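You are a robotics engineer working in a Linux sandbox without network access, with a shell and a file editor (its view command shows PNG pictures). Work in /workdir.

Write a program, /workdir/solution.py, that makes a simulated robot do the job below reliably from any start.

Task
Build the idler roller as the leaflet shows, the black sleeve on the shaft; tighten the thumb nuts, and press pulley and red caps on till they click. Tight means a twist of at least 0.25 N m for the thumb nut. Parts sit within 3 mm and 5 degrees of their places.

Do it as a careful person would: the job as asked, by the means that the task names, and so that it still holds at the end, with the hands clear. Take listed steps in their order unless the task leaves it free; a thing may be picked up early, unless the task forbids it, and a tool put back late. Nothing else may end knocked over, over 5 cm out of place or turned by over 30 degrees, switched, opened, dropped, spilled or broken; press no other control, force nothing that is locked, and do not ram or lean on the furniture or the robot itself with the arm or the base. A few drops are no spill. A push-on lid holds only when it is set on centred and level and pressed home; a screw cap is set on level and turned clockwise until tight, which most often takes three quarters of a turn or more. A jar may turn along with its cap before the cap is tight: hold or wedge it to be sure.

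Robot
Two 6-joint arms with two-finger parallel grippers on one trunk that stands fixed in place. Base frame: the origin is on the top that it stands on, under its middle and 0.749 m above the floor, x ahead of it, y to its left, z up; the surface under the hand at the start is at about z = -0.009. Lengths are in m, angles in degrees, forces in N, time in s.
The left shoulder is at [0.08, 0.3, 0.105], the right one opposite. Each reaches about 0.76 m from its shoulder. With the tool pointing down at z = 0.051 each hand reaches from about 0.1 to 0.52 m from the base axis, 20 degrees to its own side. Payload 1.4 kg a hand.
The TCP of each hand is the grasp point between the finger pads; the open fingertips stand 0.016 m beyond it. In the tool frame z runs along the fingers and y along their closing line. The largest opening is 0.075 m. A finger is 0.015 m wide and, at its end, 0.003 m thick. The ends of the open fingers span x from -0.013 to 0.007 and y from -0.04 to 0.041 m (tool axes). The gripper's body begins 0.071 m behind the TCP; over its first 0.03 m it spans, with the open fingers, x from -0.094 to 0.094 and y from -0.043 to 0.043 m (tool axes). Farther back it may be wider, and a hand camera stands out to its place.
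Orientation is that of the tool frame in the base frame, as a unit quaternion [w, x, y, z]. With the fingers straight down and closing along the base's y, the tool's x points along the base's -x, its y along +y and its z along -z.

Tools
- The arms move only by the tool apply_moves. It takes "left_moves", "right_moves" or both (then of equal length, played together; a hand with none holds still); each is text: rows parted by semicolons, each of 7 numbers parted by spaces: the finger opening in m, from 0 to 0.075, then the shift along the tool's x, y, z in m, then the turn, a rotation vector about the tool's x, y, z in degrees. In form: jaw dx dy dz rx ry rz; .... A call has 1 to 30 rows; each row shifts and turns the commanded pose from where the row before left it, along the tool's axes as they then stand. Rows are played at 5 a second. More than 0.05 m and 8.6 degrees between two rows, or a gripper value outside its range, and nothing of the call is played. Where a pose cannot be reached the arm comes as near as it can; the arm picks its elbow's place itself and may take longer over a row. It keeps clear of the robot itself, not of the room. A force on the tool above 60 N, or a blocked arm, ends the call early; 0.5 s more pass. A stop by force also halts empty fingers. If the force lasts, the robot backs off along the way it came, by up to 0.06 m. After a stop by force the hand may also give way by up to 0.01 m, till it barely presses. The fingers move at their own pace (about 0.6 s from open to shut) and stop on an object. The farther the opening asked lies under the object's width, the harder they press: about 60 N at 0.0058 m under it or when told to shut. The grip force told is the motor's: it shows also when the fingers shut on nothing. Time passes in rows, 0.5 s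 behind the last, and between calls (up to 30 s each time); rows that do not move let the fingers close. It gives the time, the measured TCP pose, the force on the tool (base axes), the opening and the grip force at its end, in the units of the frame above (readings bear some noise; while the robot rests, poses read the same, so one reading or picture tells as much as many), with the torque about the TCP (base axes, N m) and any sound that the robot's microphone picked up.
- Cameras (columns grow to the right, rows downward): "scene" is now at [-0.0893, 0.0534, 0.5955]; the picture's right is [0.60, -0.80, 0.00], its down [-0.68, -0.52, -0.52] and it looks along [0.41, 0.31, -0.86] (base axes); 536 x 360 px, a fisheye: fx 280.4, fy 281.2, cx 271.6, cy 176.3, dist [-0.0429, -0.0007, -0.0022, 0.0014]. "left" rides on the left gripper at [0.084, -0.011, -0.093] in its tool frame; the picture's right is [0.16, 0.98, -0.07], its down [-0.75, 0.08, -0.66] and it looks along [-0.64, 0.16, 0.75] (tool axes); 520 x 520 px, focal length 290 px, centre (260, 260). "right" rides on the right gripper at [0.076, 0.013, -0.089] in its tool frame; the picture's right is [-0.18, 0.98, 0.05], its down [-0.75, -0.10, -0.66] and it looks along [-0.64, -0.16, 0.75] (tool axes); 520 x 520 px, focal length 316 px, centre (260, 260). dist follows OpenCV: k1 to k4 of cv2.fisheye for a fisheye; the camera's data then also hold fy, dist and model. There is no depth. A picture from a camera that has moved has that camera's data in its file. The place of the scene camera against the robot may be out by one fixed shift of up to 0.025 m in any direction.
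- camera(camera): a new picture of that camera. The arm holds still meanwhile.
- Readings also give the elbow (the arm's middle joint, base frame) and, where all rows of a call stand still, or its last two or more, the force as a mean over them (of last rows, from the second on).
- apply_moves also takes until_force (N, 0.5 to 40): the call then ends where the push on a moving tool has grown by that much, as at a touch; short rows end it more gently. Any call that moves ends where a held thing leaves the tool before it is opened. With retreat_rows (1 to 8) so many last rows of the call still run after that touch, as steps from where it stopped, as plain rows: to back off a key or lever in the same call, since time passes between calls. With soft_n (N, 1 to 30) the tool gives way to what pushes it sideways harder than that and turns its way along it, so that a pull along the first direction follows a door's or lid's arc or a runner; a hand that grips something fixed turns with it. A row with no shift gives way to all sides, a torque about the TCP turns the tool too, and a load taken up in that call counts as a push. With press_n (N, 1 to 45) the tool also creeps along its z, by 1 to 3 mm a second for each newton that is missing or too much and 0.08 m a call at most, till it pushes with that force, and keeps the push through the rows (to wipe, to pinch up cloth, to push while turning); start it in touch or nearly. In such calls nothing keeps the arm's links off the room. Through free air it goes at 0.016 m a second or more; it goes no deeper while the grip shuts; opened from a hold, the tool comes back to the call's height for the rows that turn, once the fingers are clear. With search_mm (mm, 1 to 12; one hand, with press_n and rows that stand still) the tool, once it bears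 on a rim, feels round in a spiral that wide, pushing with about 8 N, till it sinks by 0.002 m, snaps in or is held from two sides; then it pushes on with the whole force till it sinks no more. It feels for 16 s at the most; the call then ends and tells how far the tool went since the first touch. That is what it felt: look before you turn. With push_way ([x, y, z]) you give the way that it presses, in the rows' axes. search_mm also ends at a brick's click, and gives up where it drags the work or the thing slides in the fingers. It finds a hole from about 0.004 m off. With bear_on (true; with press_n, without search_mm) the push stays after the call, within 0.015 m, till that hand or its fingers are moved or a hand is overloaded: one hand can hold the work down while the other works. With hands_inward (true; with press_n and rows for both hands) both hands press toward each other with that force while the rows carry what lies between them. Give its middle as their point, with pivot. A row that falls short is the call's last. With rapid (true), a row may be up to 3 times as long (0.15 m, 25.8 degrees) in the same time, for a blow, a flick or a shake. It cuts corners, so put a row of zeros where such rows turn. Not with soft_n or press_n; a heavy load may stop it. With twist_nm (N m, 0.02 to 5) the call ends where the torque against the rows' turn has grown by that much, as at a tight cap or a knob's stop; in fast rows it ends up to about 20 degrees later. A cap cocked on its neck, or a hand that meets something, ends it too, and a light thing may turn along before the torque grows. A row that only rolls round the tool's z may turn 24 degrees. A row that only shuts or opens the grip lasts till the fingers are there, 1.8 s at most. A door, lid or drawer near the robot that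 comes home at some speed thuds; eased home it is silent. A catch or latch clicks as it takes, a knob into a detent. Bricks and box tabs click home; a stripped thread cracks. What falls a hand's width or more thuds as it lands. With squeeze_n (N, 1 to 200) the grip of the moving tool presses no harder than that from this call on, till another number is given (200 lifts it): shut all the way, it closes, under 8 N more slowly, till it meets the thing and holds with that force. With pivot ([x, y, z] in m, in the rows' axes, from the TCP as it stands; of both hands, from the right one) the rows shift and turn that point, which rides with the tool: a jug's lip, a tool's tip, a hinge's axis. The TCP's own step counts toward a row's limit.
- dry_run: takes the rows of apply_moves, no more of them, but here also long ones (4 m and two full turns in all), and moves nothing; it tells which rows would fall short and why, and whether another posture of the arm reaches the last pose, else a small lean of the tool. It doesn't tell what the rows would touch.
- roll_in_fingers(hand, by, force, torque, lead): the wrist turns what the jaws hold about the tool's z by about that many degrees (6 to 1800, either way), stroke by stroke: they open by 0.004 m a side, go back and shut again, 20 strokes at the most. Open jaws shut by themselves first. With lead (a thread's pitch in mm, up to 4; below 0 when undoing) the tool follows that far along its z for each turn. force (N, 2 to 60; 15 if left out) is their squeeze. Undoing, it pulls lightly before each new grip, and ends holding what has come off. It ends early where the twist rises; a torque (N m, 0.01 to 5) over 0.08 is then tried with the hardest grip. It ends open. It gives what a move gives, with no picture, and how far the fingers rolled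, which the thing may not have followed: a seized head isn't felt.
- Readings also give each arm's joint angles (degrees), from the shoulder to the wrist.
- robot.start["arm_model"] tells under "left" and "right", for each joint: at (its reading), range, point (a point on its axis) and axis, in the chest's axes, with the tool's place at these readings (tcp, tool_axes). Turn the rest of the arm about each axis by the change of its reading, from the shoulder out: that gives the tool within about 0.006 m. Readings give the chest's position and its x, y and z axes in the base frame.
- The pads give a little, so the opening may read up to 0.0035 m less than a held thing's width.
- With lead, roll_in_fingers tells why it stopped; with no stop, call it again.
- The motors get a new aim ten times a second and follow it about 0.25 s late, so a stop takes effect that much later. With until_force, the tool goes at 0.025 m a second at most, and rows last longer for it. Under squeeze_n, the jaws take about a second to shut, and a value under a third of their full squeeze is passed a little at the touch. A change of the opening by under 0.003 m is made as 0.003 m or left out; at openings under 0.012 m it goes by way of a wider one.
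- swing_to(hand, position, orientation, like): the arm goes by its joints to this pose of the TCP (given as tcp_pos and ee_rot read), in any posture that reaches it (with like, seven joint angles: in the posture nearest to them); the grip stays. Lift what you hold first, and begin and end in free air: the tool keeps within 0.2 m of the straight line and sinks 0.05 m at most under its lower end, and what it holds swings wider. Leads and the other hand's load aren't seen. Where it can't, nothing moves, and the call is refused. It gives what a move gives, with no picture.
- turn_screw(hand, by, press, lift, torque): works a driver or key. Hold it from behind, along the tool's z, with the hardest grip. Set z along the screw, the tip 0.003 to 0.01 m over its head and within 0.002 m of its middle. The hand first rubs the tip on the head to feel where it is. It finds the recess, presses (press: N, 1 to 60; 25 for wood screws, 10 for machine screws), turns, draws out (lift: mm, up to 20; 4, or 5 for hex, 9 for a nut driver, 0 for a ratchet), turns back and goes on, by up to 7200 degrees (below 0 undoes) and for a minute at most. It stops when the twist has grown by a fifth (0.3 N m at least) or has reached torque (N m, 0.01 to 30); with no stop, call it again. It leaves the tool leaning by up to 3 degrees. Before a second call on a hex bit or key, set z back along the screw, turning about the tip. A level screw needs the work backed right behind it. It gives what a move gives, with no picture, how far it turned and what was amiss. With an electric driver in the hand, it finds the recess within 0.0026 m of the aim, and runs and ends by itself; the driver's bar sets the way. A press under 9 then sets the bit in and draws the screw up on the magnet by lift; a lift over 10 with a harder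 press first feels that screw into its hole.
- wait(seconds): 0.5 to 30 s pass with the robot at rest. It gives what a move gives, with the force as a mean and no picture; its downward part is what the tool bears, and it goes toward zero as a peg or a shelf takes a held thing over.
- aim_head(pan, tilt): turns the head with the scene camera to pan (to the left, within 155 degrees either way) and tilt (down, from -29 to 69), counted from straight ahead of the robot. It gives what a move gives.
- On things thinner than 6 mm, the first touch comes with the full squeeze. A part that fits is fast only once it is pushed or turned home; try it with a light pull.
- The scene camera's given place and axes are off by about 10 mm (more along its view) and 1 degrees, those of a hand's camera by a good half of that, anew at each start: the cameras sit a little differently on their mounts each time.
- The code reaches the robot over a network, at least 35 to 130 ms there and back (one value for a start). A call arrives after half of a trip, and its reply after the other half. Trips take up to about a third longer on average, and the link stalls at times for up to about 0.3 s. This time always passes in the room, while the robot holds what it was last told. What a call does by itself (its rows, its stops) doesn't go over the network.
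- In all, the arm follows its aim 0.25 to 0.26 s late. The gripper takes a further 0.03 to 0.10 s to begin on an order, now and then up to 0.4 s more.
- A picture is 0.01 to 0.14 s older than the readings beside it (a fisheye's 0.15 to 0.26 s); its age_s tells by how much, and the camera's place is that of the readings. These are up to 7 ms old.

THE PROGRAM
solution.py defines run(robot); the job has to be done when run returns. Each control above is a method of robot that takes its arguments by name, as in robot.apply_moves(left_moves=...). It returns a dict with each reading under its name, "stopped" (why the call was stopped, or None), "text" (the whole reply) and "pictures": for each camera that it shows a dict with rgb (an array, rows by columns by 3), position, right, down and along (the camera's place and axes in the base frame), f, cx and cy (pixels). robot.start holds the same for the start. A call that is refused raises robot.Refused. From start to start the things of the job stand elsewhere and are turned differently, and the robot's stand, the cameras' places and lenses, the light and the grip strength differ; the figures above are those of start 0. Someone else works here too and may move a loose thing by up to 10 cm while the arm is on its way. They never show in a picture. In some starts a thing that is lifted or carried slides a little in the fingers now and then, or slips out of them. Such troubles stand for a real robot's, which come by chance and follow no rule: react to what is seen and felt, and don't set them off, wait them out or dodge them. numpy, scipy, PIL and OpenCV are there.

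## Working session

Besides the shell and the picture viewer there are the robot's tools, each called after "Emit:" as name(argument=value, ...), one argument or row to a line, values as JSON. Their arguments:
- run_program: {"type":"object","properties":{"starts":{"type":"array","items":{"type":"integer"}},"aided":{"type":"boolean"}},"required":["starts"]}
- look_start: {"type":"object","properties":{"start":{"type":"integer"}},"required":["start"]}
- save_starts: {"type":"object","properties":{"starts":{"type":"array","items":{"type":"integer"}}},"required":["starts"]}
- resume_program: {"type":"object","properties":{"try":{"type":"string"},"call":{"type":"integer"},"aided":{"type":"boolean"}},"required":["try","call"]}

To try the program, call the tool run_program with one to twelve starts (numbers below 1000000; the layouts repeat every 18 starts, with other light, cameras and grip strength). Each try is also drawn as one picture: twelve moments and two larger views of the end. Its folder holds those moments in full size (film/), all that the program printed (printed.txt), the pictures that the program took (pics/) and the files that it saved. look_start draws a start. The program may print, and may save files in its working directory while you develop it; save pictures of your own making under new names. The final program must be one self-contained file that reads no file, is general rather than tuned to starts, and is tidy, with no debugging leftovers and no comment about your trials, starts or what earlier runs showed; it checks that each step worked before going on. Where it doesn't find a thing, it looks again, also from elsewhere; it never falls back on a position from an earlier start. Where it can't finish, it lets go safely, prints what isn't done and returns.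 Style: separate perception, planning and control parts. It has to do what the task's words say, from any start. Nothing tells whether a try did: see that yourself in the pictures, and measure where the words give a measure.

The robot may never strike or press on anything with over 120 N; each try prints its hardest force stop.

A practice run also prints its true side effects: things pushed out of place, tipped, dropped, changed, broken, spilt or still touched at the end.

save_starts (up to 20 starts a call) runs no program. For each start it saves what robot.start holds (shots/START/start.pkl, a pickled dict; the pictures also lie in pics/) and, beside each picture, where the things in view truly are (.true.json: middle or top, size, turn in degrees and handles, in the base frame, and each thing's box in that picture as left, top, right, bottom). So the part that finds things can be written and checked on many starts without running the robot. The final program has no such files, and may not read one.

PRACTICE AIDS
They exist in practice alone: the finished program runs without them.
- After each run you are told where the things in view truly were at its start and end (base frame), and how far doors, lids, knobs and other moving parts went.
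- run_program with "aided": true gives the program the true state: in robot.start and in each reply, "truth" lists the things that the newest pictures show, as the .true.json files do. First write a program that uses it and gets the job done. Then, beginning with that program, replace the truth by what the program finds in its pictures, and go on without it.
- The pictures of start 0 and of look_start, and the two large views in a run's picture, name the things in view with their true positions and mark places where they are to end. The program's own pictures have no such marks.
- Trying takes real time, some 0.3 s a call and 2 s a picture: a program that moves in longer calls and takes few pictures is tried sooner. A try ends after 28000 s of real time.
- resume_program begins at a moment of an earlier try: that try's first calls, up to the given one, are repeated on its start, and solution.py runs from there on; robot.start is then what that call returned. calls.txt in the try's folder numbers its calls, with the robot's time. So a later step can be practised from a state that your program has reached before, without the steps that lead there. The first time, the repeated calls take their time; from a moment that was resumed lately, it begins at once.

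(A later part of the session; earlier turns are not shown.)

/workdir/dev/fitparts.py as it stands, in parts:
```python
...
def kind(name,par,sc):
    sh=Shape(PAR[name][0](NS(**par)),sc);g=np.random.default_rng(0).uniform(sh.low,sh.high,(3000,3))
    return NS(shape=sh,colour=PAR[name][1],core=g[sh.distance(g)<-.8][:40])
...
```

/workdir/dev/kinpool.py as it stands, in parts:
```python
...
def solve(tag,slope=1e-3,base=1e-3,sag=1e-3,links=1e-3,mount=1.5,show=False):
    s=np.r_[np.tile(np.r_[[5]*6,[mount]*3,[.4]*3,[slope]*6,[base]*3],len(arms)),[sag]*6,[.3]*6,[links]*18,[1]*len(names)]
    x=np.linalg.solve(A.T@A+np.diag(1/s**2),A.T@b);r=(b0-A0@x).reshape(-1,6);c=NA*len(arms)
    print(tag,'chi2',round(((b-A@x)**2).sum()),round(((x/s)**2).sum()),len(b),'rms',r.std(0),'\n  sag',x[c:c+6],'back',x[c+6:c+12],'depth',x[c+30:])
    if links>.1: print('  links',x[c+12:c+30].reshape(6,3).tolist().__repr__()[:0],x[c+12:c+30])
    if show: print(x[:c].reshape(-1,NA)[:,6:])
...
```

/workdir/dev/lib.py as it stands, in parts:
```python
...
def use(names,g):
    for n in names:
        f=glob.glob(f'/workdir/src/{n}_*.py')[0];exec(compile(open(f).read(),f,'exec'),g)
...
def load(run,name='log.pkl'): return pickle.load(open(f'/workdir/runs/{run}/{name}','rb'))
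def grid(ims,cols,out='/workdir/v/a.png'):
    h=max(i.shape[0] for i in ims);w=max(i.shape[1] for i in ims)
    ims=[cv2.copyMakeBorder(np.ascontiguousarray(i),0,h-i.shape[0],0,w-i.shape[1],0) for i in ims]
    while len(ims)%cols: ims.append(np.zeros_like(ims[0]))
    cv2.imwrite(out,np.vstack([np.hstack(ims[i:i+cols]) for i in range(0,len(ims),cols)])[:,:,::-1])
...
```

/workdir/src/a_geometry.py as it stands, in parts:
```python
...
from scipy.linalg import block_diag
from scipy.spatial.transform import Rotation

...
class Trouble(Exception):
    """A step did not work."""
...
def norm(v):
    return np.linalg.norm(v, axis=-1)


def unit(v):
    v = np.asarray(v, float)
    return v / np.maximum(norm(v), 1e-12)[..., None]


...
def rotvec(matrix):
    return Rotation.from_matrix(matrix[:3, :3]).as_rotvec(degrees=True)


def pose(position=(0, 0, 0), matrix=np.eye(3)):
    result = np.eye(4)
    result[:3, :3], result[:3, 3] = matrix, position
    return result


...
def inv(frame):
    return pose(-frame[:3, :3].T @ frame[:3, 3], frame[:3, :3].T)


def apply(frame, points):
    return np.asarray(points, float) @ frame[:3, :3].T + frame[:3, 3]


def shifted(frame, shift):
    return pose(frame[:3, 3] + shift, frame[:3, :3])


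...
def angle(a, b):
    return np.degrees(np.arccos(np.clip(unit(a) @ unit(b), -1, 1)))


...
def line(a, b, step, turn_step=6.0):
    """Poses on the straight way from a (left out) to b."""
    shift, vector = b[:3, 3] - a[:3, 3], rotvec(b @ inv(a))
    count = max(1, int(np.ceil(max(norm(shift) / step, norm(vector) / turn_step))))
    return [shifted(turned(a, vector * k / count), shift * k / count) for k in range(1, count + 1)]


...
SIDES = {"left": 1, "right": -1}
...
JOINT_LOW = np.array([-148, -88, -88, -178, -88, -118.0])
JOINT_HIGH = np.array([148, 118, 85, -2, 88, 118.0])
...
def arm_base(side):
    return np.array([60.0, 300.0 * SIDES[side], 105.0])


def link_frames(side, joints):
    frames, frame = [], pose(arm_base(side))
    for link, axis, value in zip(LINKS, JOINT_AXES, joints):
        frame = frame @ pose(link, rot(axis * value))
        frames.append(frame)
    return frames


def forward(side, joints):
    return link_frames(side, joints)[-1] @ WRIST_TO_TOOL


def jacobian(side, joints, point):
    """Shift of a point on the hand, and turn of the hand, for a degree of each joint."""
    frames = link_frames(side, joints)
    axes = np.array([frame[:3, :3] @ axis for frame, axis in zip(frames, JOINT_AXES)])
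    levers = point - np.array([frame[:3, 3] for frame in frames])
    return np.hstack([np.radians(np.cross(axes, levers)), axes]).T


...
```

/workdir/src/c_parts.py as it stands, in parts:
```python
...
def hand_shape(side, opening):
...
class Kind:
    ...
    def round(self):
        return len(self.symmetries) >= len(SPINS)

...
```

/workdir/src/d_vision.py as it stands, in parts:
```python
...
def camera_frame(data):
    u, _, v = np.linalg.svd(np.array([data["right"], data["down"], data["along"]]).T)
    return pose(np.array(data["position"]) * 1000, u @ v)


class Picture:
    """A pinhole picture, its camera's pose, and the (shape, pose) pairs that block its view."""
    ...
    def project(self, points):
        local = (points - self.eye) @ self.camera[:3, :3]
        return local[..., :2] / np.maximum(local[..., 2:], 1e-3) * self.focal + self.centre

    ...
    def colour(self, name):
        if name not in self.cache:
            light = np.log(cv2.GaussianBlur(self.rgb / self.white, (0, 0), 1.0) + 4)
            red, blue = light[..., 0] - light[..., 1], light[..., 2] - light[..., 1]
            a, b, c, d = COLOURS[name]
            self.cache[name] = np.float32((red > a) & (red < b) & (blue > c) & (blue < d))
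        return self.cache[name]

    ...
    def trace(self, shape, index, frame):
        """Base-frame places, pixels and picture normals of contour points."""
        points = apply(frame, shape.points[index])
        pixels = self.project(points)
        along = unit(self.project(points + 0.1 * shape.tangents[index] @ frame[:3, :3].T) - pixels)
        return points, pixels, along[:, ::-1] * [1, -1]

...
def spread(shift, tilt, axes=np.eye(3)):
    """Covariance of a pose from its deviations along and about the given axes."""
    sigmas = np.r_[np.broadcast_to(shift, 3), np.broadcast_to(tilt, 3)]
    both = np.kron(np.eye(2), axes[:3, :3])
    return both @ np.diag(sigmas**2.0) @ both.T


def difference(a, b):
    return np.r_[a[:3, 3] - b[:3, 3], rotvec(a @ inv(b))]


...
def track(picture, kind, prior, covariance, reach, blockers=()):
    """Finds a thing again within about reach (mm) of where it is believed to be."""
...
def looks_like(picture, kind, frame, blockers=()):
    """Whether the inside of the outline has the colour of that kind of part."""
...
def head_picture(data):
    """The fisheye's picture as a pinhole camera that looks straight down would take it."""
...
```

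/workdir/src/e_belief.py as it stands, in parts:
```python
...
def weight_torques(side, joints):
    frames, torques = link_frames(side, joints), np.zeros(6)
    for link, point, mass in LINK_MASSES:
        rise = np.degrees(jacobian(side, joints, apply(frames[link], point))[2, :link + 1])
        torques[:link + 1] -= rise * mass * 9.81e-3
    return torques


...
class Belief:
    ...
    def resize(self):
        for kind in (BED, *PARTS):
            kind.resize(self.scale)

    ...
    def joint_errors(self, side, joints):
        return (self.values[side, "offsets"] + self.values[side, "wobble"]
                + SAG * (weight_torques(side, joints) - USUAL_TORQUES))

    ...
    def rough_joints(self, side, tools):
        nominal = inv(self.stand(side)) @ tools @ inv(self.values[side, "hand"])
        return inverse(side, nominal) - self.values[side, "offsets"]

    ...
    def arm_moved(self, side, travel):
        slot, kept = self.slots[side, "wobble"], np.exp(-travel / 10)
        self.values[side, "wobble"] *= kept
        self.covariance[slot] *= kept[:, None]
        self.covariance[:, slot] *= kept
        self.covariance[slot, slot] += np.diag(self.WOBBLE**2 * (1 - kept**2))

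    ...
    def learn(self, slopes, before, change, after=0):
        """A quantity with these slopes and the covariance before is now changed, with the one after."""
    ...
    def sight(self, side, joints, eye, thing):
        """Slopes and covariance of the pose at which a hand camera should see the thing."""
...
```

```bash
cd /workdir; cat >> src/e_belief.py <<'E'
class Eyes:
    """Takes pictures with the hand cameras and keeps the belief up to date."""

    SUPPORT = 0.55

    def __init__(self, robot, belief):
        self.robot, self.belief, self.mounts, self.whites = robot, belief, {}, {}

    def shot(self, camera):
        return self.robot.camera(camera=camera)["pictures"][camera]

    def finger_picture(self, arm):
        """A picture with the stated camera pose in the tool frame."""
        data = self.shot(arm.side)
        mount = inv(forward(arm.side, arm.motors)) @ camera_frame(data)
        return Picture(data["rgb"], data["f"], (data["cx"], data["cy"]), mount)

    def picture(self, arm):
        picture = self.finger_picture(arm)
        picture.white = self.whites[arm.side]
        self.locate(picture, arm)
        return picture

    def locate(self, picture, arm):
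        tool = arm.tool
        picture.camera = tool @ self.mounts[arm.side]
        picture.blockers = [(hand_shape(arm.side, round(arm.width)), tool)]
        for thing, grip in arm.held.items():
            thing.pose = tool @ grip.pose

    def in_front_of(self, picture, thing):
        """The other things that may hide a part of this one."""
        def cone(other):
            return np.degrees(np.arcsin(min(1, other.kind.shape.radius / norm(other.middle - picture.eye))))

        return [other.solid for other in self.belief.things if other is not thing
                and angle(other.middle - picture.eye, thing.middle - picture.eye) < cone(other) + cone(thing)]

    def match(self, picture, thing, doubt):
        """The thing's fit in the picture, if it is seen about where it is believed to be."""
        blockers = self.in_front_of(picture, thing)
        across = np.cross(np.eye(3), unit(thing.middle - picture.eye))
        reach = min(45, 1.5 + 2.5 * np.sqrt(np.trace(across @ doubt[:3, :3] @ across.T)))
        fit = track(picture, thing.kind, thing.pose, doubt, reach, blockers)
        seen = fit.support > self.SUPPORT and fit.shown > 0.15 and looks_like(picture, thing.kind, fit.pose, blockers)
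        return fit if seen else None

    def follow(self, picture, arm, thing):
        """Whether a thing that is not in the hand is seen; if so, the belief learns from it."""
        slopes, doubt = self.belief.sight(arm.side, arm.joints, picture.eye, thing)
        fit = self.match(picture, thing, doubt)
        if fit:
            self.belief.learn(slopes, doubt, difference(fit.pose, thing.pose), fit.covariance)
            self.locate(picture, arm)
            thing.sightings += 1
        return fit

    def follow_held(self, picture, arm, thing):
        """Whether a held thing is seen; if so, its pose in the fingers is corrected."""
        tool = arm.tool
        axes = np.kron(np.eye(2), tool[:3, :3])
        doubt = axes @ arm.held[thing].covariance @ axes.T
        fit, slid = (self.match(picture, thing, doubt + spread(shift, tilt, tool))
                     for shift, tilt in ((0.1, 0.2), ((3, 0.3, 3), (1, 8, 1))))
        if slid and (not fit or slid.support > fit.support + 0.03):
            fit = slid
        if fit:
            arm.held[thing] = Fit(inv(tool) @ fit.pose, axes.T @ fit.covariance @ axes)
            self.locate(picture, arm)
        return fit


E
cat > src/g_control.py <<'E'
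# ======================================================================================
# Control
# ======================================================================================

READING_SIGNS = {"left": (-1, 1, 1, 1, 1, 1), "right": (1, 1, 1, 1, -1, -1)}
BACKLASH = np.array([0.2, 0.04, 0.01, 0.05, 0.14, 0.15])
SCATTER = np.array([0.13, 0.19, 0.22, 0.19, 0.13, 0.19])   # of where a joint comes to rest
STIFFNESS = np.radians([80, 80, 80, 40, 16, 16])           # N m for each degree off its aim
WIDE_OPEN = 75.0


class Arm:
    """One arm, steered joint by joint: each aim leads its joint by what friction holds it back."""

    def __init__(self, robot, side, belief):
        self.robot, self.side, self.belief = robot, side, belief
        self.held = {}                  # thing -> its fit in the tool frame
        self.slack = np.zeros(6)        # where each joint stands in its backlash, from -1 to 1
        self.friction = np.array([0.38, 0.25, 0.95, 0.75, 0.8, 0.8])
        self.motors = self.motor_angles(robot.start)
        self.read(robot.start)
        self.opening = self.width
        self.lose_aim()

    @property
    def joints(self):
        return self.motors - BACKLASH * self.slack

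    @property
    def tool(self):
        return self.belief.tool(self.side, self.joints)

    def trail(self, joints):
        return self.friction + weight_torques(self.side, joints) * [0, 0.11, 0, 0, 0, 0]

    def motor_angles(self, reply):
        """The joint readings, made finer with the tool's reading."""
        angles = np.array(reply[f"{self.side}_joint angles"])[[0, 1, 3, 4, 5, 6]]
        angles = (angles - [0, 0, 90, 90, 90, 0]) * READING_SIGNS[self.side]
        told = pose(np.array(reply[f"{self.side}_tcp_pos"]) * 1000,
                    Rotation.from_quat(np.roll(reply[f"{self.side}_ee_rot"], -1)).as_matrix())
        slopes = jacobian(self.side, angles, told[:3, 3])
        weighted = slopes.T @ np.linalg.inv(spread(0.1, 0.06))
        return angles + np.linalg.solve(weighted @ slopes + np.eye(6) / 0.03**2,
                                        weighted @ difference(told, forward(self.side, angles)))

    def read(self, reply, path=()):
        """Takes in the readings after a move along about this path."""
        motors = self.motor_angles(reply)
        steps = np.diff([self.joints, *(path if len(path) > 1 else [self.joints])], axis=0)
        shares = (abs(steps) + 1e-6) / (abs(steps) + 1e-6).sum(0)
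        steps = steps + (motors - self.motors - steps.sum(0)) * shares
        for step in steps:
            self.slack = np.clip(self.slack + step / BACKLASH, -1, 1)
        self.belief.arm_moved(self.side, abs(steps).sum(0))
        self.motors = motors
        self.width = reply[f"{self.side}_gripper_width"] * 1000
        self.force = np.array(reply[f"{self.side}_force"])
        self.moment = np.array(reply[f"{self.side}_moment"])
        return reply

    def lose_aim(self):
        """After a call that moved the aim by itself, it is only known to be near the arm."""
        self.aim, self.aim_known = self.motors, False

    def renew_aim(self):
        """In free air: sets the aim to a known pose."""
        if not self.aim_known:
            aim = np.clip(self.aim, JOINT_LOW + 2, JOINT_HIGH - 2)
            tool = forward(self.side, aim)
            turn_of_tool = np.roll(Rotation.from_matrix(tool[:3, :3]).as_quat(), 1)
            self.read(self.robot.swing_to(hand=self.side, position=(tool[:3, 3] / 1000).tolist(),
                                          orientation=turn_of_tool.tolist()))
            self.aim, self.aim_known = aim, True

    def rows_to(self, aim):
        aim = np.clip(aim, JOINT_LOW, JOINT_HIGH)
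        step = inv(forward(self.side, self.aim)) @ forward(self.side, aim)
        if norm(step[:3, 3]) > 48 or norm(rotvec(step)) > 8.4 or abs(aim - self.aim).max() > 15:
            return self.rows_to((self.aim + aim) / 2) + self.rows_to(aim)
        self.aim = aim
        return [" ".join(f"{value:.6f}" for value in (self.opening / 1000, *step[:3, 3] / 1000, *rotvec(step)))]

    def aims_along(self, path):
        at, lead, aims = self.joints, self.aim - self.joints, []
        for joints in path:
            moving = abs(joints - at) > 0.08
            lead = np.where(moving, np.sign(joints - at) * (self.trail(joints) + BACKLASH), lead)
            at = np.where(moving, joints, at)
            aims.append(at + lead)
        return aims

    def play(self, aims, path=(), rest=2, **options):
        """Plays the aims, then rests for some rows. Returns the last reply."""
        rows = [row for aim in [*aims, *[aims[-1]] * rest] for row in self.rows_to(aim)]
        for first in range(0, len(rows), 30):
            reply = self.robot.apply_moves(**{f"{self.side}_moves": ";".join(rows[first:first + 30])}, **options)
            if cut_short(reply):
                self.read(reply)
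                self.lose_aim()
                raise Trouble(f"the {self.side} arm was stopped: {reply['stopped'] or 'out of reach'}")
        return self.read(reply, path)

    def follow(self, path, rest=2):
        return self.play(self.aims_along(path), path, rest)

    def glide(self, tool, step=10.0, rest=2):
        """Moves the hand on a straight line."""
        return self.follow([self.belief.joints(self.side, each) for each in line(self.tool, tool, step)], rest)

    def set_jaws(self, opening, **options):
        rows = 2 + int(abs(opening - self.width) / 25)
        self.opening = float(np.clip(opening, 0, WIDE_OPEN))
        return self.play([self.aim], rest=rows, **options)

    def misfit(self, goal, tolerances, carried):
        """The error of a pose that the hand carries, and the joints' effect on it, in tolerances."""
        frame = self.tool @ carried
        weights = np.kron(np.eye(2), goal[:3, :3].T) / np.array(tolerances)[:, None]
        true_joints = self.joints + self.belief.joint_errors(self.side, self.joints)
        return weights @ difference(goal, frame), weights @ jacobian(self.side, true_joints, frame[:3, 3])

    def settle(self, goal, tolerances, carried=np.eye(4), tries=8):
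        """Nudges as few joints as will do, till the carried pose is at the goal (tolerances in its axes)."""
        for _ in range(tries):
            error, slopes = self.misfit(goal, tolerances, carried)
            if norm(error) < 1:
                return True
            self.nudge(best_nudge(error, slopes))
        return norm(self.misfit(goal, tolerances, carried)[0]) < 1

    def nudge(self, step):
        way, before = np.sign(step), self.motors
        trail, ahead = self.trail(self.joints), way * (self.aim - self.motors)
        lead = np.maximum(trail, (trail + 2 * ahead) / 3)
        reply = self.play([np.where(way == 0, self.aim, self.joints + step + way * (lead + BACKLASH))])
        went = way * (self.motors - before) > 0.05
        trailing = np.clip(way * (self.aim - self.motors) - trail, -0.4, 0.4)
        self.friction = self.friction + 0.12 * went * trailing
        return reply


def cut_short(reply):
    return bool(reply["stopped"]) or "out of reach" in reply["text"]


def best_nudge(error, slopes):
    """The joint steps that leave the least error to be expected, as each moved joint adds its scatter."""
    options = []
    for chosen in list(itertools.product((0, 1), repeat=6))[1:]:
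        used = slopes * chosen
        step = np.linalg.solve(used.T @ used + 0.02 * np.eye(6), used.T @ error)
        left = error - used @ step
        options.append((left @ left + 0.02 * step @ step + 0.4 * np.sum((used * SCATTER)**2), step))
    useful = [option for option in options if norm(error - slopes @ option[1]) < max(0.8, 0.5 * norm(error))]
    return min(useful or options, key=lambda option: option[0])[1]


E
cat > src/f_planning.py <<'E'
# ======================================================================================
# Planning
# ======================================================================================

BODY_BALLS = np.array([(x, y, -93, 24) for x in (-72, -44, -16) for y in (-25, 0, 25)]
                      + [(x, y, -95, 24) for x in (15, 45, 78) for y in (-14, 14)]
                      + [(-44, 0, -128, 40), (-44, 0, -166, 44)], float)
POLE_RADIUS = 60.0
PARKED = np.array([0, -10, 22, -12, 0, 0.0])


@functools.lru_cache(maxsize=None)
def hand_balls(opening):
    """Centres and radii of balls that stand for the hand; those on the fingers are mere points."""
    heights = TIP - np.array([0, 4, 8, 13, 19, 26, 35, 45, 56, 67, 78])
    finger = np.array([[np.interp(z, rail[::-1, 2], rail[::-1, k]) for k in range(3)] + [0]
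                       for rail in [*FINGER_RAILS, *(FINGER_RAILS[:2] + FINGER_RAILS[:1:-1]) / 2] for z in heights])
    finger[:, 1] += opening / 2
    return np.vstack([finger, finger * [1, -1, 1, 1], BODY_BALLS])


def arm_balls(side, joints):
    shoulder, elbow, wrist = (frame[:3, 3] for frame in link_frames(side, joints)[1:4])
    links = ((arm_base(side) * [1, 1, 0], shoulder), (shoulder, elbow), (elbow, wrist))
    return np.array([[*(a + (b - a) * share), 45] for a, b in links for share in (0.2, 0.4, 0.6, 0.8, 1)])


def joint_margin(joints):
    return np.nan_to_num(np.minimum(joints - JOINT_LOW, JOINT_HIGH - joints).min(-1), nan=-90)


def joint_path(waypoints, pace=1.0):
    """Joint angles in steps of about a row, from the first waypoint (left out) through the others."""
    path = []
    for a, b in zip(waypoints, waypoints[1:]):
        count = max(1, int(np.ceil(norm((b - a) / [4.5, 5, 6, 7, 7, 7]) / pace)))
        path += [a + (b - a) * k / count for k in range(1, count + 1)]
    return path


class Planner:
    """Chooses hand poses and ways that keep clear of everything known."""

    def __init__(self, belief, arms):
        self.belief, self.arms = belief, arms
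        self.furniture = []     # (shape, pose, margin) of what never moves

    def clearance(self, side, joints, opening, held={}, ignored=()):
        """Least distance from anything else, for each of a list of joint angles."""
        balls = hand_balls(round(opening))
        for thing, grip in held.items():
            points = thing.kind.shape.points
            points = apply(grip.pose, points[::len(points) // 50 + 1])
            balls = np.vstack([balls, np.c_[points, np.zeros(len(points))]])
        offsets = {name: self.belief.values[name, "offsets"] for name in SIDES}
        balls = np.array([np.vstack([np.c_[apply(self.belief.tool(side, each), balls[:, :3]), balls[:, 3]],
                                     arm_balls(side, each + offsets[side])[7:]]) for each in joints])
        points, radii = balls[..., :3], balls[..., 3]
        distance = np.minimum(points[..., 2] - self.belief.table, norm(points[..., :2]) - POLE_RADIUS)
        things = [(*thing.solid, 0) for thing in self.belief.things if thing not in held and thing not in ignored]
        for shape, frame, margin in things + self.furniture:
            local = apply(inv(frame), points)
            near = norm(local - np.clip(local, shape.low, shape.high)) < radii + margin + 30
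            if near.any():
                distance[near] = np.minimum(distance[near], shape.distance(local[near]) - margin)
        other = next(arm for arm in self.arms.values() if arm.side != side)
        theirs = hand_balls(round(other.width))
        theirs = np.vstack([theirs[:-len(BODY_BALLS):5] + [0, 0, 0, 6], BODY_BALLS])
        theirs = np.vstack([np.c_[apply(other.tool, theirs[:, :3]), theirs[:, 3]],
                            arm_balls(other.side, other.joints + offsets[other.side])])
        apart = (cdist(points.reshape(-1, 3), theirs[:, :3]) - theirs[:, 3]).min(1).reshape(distance.shape)
        return (np.minimum(distance, apart) - radii).min(1)

    def strain(self, side, tools):
        """How awkward each hand pose is for the arm; infinite where it cannot be reached."""
        joints = self.belief.rough_joints(side, tools)
        margin = joint_margin(joints)
        body = tools[..., :3, :3] @ BODY_BALLS[:, :3].T + tools[..., :3, 3:]
        from_base = np.linalg.norm(body[..., :2, :] - arm_base(side)[:2, None], axis=-2).min(-1)
        strain = ((np.maximum(12 - margin, 0) / 5)**2 + (np.maximum(170 - from_base, 0) / 25)**2
                  + (np.maximum(-45 - joints[..., 2], 0) / 8)**2 + (joints[..., 5] / 200)**2
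                  + 6 * (1 + tools[..., 2, 2]))
        return np.where((margin > 3) & (from_base > 115) & (joints[..., 2] > -64), strain, np.inf)

    def choose(self, side, tools, opening, ignored=(), way_in=Z * 25, extra=0, held={}):
        """The cost and index of the best of some hand poses, each come to along the way in."""
        tools = np.array(tools)
        before = tools.copy()
        before[:, :3, 3] += way_in
        costs = (self.strain(side, tools) + self.strain(side, before)) / 2 + extra
        best = (np.inf, None)
        for index in np.argsort(costs)[:60]:
            if costs[index] >= best[0]:
                break
            joints = [self.belief.joints(side, shifted(tools[index], way_in * share)) for share in (0, 0.3, 1)]
            clearance = self.clearance(side, joints, opening, held, ignored).min()
            if clearance > 0:
                best = min(best, (costs[index] + max(4 - clearance, 0)**2 / 4, index), key=lambda each: each[0])
        return best

    def route(self, arm, goal, margin=20.0):
        """A joint path to the goal angles."""
        start, opening = arm.joints, max(arm.width, arm.opening)
        at_start, at_goal = self.clearance(arm.side, [start, goal], opening, arm.held)

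        def shortfall(vias):
            path = joint_path([start, *vias, goal], 0.4)
            gone = np.cumsum(norm(np.diff([forward(arm.side, each)[:3, 3] for each in [start, *path]], axis=0)))
            wanted = np.minimum(np.minimum(at_start - 2 + 0.1 * gone, at_goal - 2 + 0.1 * (gone[-1] - gone)), margin)
            return np.max(wanted - self.clearance(arm.side, path, opening, arm.held))

        def ways():
            yield []
            for lift in (4, 8, 13, 20, 30):
                yield [each - [0, lift, 0, 0, 0, 0] for each in (start, goal)]
            random = np.random.default_rng(0)
            for _ in range(40):
                a, b = (each - [0, random.uniform(0, 20), random.uniform(-3, 8), 0, 0, 0] for each in (start, goal))
                drawn_in = random.uniform(0, 1) * np.array([0, 1, 1, 1, 1, 0])
                yield [a, a + (PARKED - a) * drawn_in, b + (PARKED - b) * drawn_in, b]

        tried = []
        for vias in ways():
            tried.append((shortfall(vias), vias))
            if tried[-1][0] <= 0:
                break
        worst, vias = min(tried, key=lambda each: each[0])
        if worst > 10:
            raise Trouble(f"no free way for the {arm.side} arm")
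        return joint_path([start, *vias, goal])


E
sed -i 's/^from scipy.spatial.transform import Rotation/from scipy.spatial.distance import cdist\nfrom scipy.spatial.transform import Rotation/' src/a_geometry.py
cat > build.py <<'E'
import sys,glob
# usage: build.py [dev suffix files...]
s=''.join(open(f).read() for f in sorted(glob.glob('/workdir/src/?_*.py')))
for f in sys.argv[1:]: s+='\n\n'+(open(f).read() if f.endswith('.py') else f+'\n')
s=s.rstrip('\n')+'\n'
compile(s,'solution.py','exec');open('/workdir/solution.py','w').write(s);print(len(s.split('\n')),'lines')
E
python - <<'E'
import pickle
LY=pickle.load(open('/workdir/dev/layouts.pkl','rb'))
for t in LY[8]: print({k:v for k,v in t.items() if k not in('box',)})
E
grep -n "def tpose" -A16 dev/fitparts.py
```

```text
{'name': 'bearing bed', 'centre': [0.3, 0.084, 0.025], 'size': [0.195, 0.094, 0.059], 'yaw': -90.0, 'tilt': 0, 'foot_top_z': [-0.004, 0.055]}
{'name': 'bearing shell', 'centre': [0.231, 0.367, 0.007], 'size': [0.03, 0.029, 0.015], 'yaw': -153.0, 'tilt': 180, 'foot_top_z': [0.0, 0.015]}
{'name': 'bearing shell', 'centre': [0.259, 0.305, 0.007], 'size': [0.03, 0.029, 0.015], 'yaw': -6.0, 'tilt': 180, 'foot_top_z': [0.0, 0.015]}
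{'name': 'idler shaft', 'centre': [0.393, 0.401, 0.015], 'size': [0.021, 0.021, 0.162], 'yaw': 5.0, 'tilt': 90, 'foot_top_z': [0.003, 0.026]}
{'name': 'roller sleeve', 'centre': [0.322, 0.443, 0.019], 'size': [0.023, 0.023, 0.078], 'yaw': -175.0, 'tilt': 90, 'foot_top_z': [0.006, 0.032]}
{'name': 'bearing cap', 'centre': [0.39, -0.19, 0.012], 'size': [0.023, 0.076, 0.024], 'yaw': 44.0, 'tilt': 0, 'foot_top_z': [0.0, 0.024]}
{'name': 'bearing cap', 'centre': [0.377, -0.274, 0.012], 'size': [0.023, 0.076, 0.024], 'yaw': -126.0, 'tilt': 0, 'foot_top_z': [0.0, 0.024]}
{'name': 'belt pulley', 'centre': [0.329, 0.336, 0.019], 'size': [0.039, 0.039, 0.016], 'yaw': 5.0, 'tilt': 90, 'foot_top_z': [-0.002, 0.04]}
{'name': 'nipple cap', 'centre': [0.352, -0.316, 0.006], 'size': [0.014, 0.014, 0.013], 'yaw': -104.0, 'tilt': 0, 'foot_top_z': [0.0, 0.013]}
{'name': 'thumb nut', 'centre': [0.328, -0.148, 0.01], 'size': [0.024, 0.024, 0.02], 'yaw': 164.0, 'tilt': 0, 'foot_top_z': [0.0, 0.019]}
{'name': 'thumb nut', 'centre': [0.296, -0.209, 0.01], 'size': [0.024, 0.024, 0.02], 'yaw': 166.0, 'tilt': 0, 'foot_top_z': [0.0, 0.019]}
{'name': 'nipple cap', 'centre': [0.378, -0.336, 0.006], 'size': [0.014, 0.014, 0.013], 'yaw': 92.0, 'tilt': 0, 'foot_top_z': [0.0, 0.013]}
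{'name': 'thumb nut', 'centre': [0.281, -0.265, 0.01], 'size': [0.024, 0.024, 0.02], 'yaw': -167.0, 'tilt': 0, 'foot_top_z': [0.0, 0.019]}
{'name': 'thumb nut', 'centre': [0.264, -0.339, 0.01], 'size': [0.024, 0.024, 0.02], 'yaw': -18.0, 'tilt': 0, 'foot_top_z': [0.0, 0.019]}
{'name': 'idler cap tray', 'centre': [0.338, -0.268, 0.003], 'size': [0.26, 0.264, 0.014], 'yaw': -106.0, 'tilt': 0, 'foot_top_z': [-0.004, 0.01]}
{'name': 'idler shaft tray', 'centre': [0.311, 0.393, 0.008], 'size': [0.234, 0.254, 0.024], 'yaw': -85.0, 'tilt': 0, 'foot_top_z': [-0.004, 0.02]}
21:def tpose(t,sc):
22-    n=t['name'];c=np.array(t['centre'])*1000;R=rot(Z*t['yaw'])
23-    if n=='bearing shell': return pose(c,R@rot(X*t['tilt']))@pose((0,0,7.5*sc),np.array([Y,-Z,-X]).T)
24-    if t['tilt']==90: return pose(c,R@rot(X*90))
25-    return pose(c-Z*t['size'][2]*500,R)
26-def kind(name,par,sc):
27-    sh=Shape(PAR[name][0](NS(**par)),sc);g=np.random.default_rng(0).uniform(sh.low,sh.high,(3000,3))
28-    return NS(shape=sh,colour=PAR[name][1],core=g[sh.distance(g)<-.8][:40])
29-V=[v for v in pickle.load(open('/workdir/dev/views.pkl','rb')) if v['tag'][:3]!='bed']
30-def fingers(w,mir):
31-    zs=[15,-12,-51,-63];S=[]
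32-    for sg in (1,-1):
33-        Yy=lambda y:sg*(np.array(y)+w/2)
34-        S.append(Finger(np.array([np.c_[[7.8,9.5,11,8],Yy([0,.9,3,4.4]),zs],np.c_[[7.8,8.3,7.6,7.6],Yy([2.5,7,24,24.4]),zs],np.c_[[-4.5,-25.5,-49.5,-78],Yy([1.2,4.5,14,21]),[15,-9,-35,-63]],np.c_[[-4.5,-25.5,-49.5,-78],Yy([0,.5,4,6]),[15,-9,-35,-63]]])))
35-    return Shape(S)
36-FS=fingers(75,1)
37-for v in V:
```

```bash
cd /workdir; cat > /tmp/a.py <<'E'
exec(open('/workdir/dev/lib.py').read());use('abcd',globals())
LY=pickle.load(open('dev/layouts.pkl','rb'));BED.resize(.975);ims=[]
for st in [7,10,0,3,15,28,40,41]:
    r=pickle.load(open(f'shots/{st}/start.pkl','rb'));P=head_picture(r['pictures']['scene'])
    b=[t for t in LY[st%18] if t['name']=='bearing bed'][0];Tb=pose([b['centre'][0]*1000,b['centre'][1]*1000,-5],rot(Z*(b['yaw']%180-180)))
    u=P.project(Tb[:3,3]).astype(int);c=P.rgb[u[1]-80:u[1]+80,u[0]-80:u[0]+80];m=P.colour('green')[u[1]-80:u[1]+80,u[0]-80:u[0]+80]
    l=np.log(np.median(P.rgb[u[1]-6:u[1]+6,u[0]-6:u[0]+6].reshape(-1,3),0)/P.white+4);print(st,l-l[1],P.white)
    ims+= [np.hstack([c,np.dstack([m*255]*3).astype(np.uint8)])]
grid(ims,4)
for st in range(18): print(st,[(t['centre'],t['size'],t['yaw']) for t in LY[st] if 'leaf' in t['name']],[t['size'][0] for t in LY[st] if 'bed' in t['name']])
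E
python /tmp/a.py
```

```text
7 [-0.14  0.   -0.03] [0.78 1.   1.14]
10 [-0.17  0.   -0.06] [0.84 1.   1.04]
0 [-0.16  0.   -0.02] [0.84 1.   0.99]
3 [-0.31  0.   -0.17] [0.98 1.   1.17]
15 [-0.31  0.   -0.12] [0.93 1.   1.15]
28 [-0.25  0.   -0.12] [0.94 1.   1.16]
40 [-0.29  0.   -0.09] [1.  1.  1.1]
41 [-0.35  0.   -0.16] [0.91 1.   1.2 ]
0 [([0.621, 0.136, 0.123], [0.42, 0.193, 0.265], -103.0)] [0.188]
1 [([0.558, 0.267, 0.123], [0.42, 0.193, 0.265], -81.0)] [0.201]
2 [] [0.185]
3 [] [0.186]
4 [] [0.205]
5 [([0.613, 0.203, 0.123], [0.42, 0.193, 0.265], -82.0)] [0.19]
6 [] [0.188]
7 [] [0.187]
8 [] [0.195]
9 [] [0.187]
10 [] [0.186]
11 [] [0.192]
12 [([0.505, -0.395, 0.13], [0.42, 0.193, 0.265], -94.0)] [0.186]
13 [] [0.192]
14 [] [0.203]
15 [] [0.205]
16 [] [0.197]
17 [([0.59, 0.042, 0.13], [0.42, 0.193, 0.265], -123.0)] [0.204]
```

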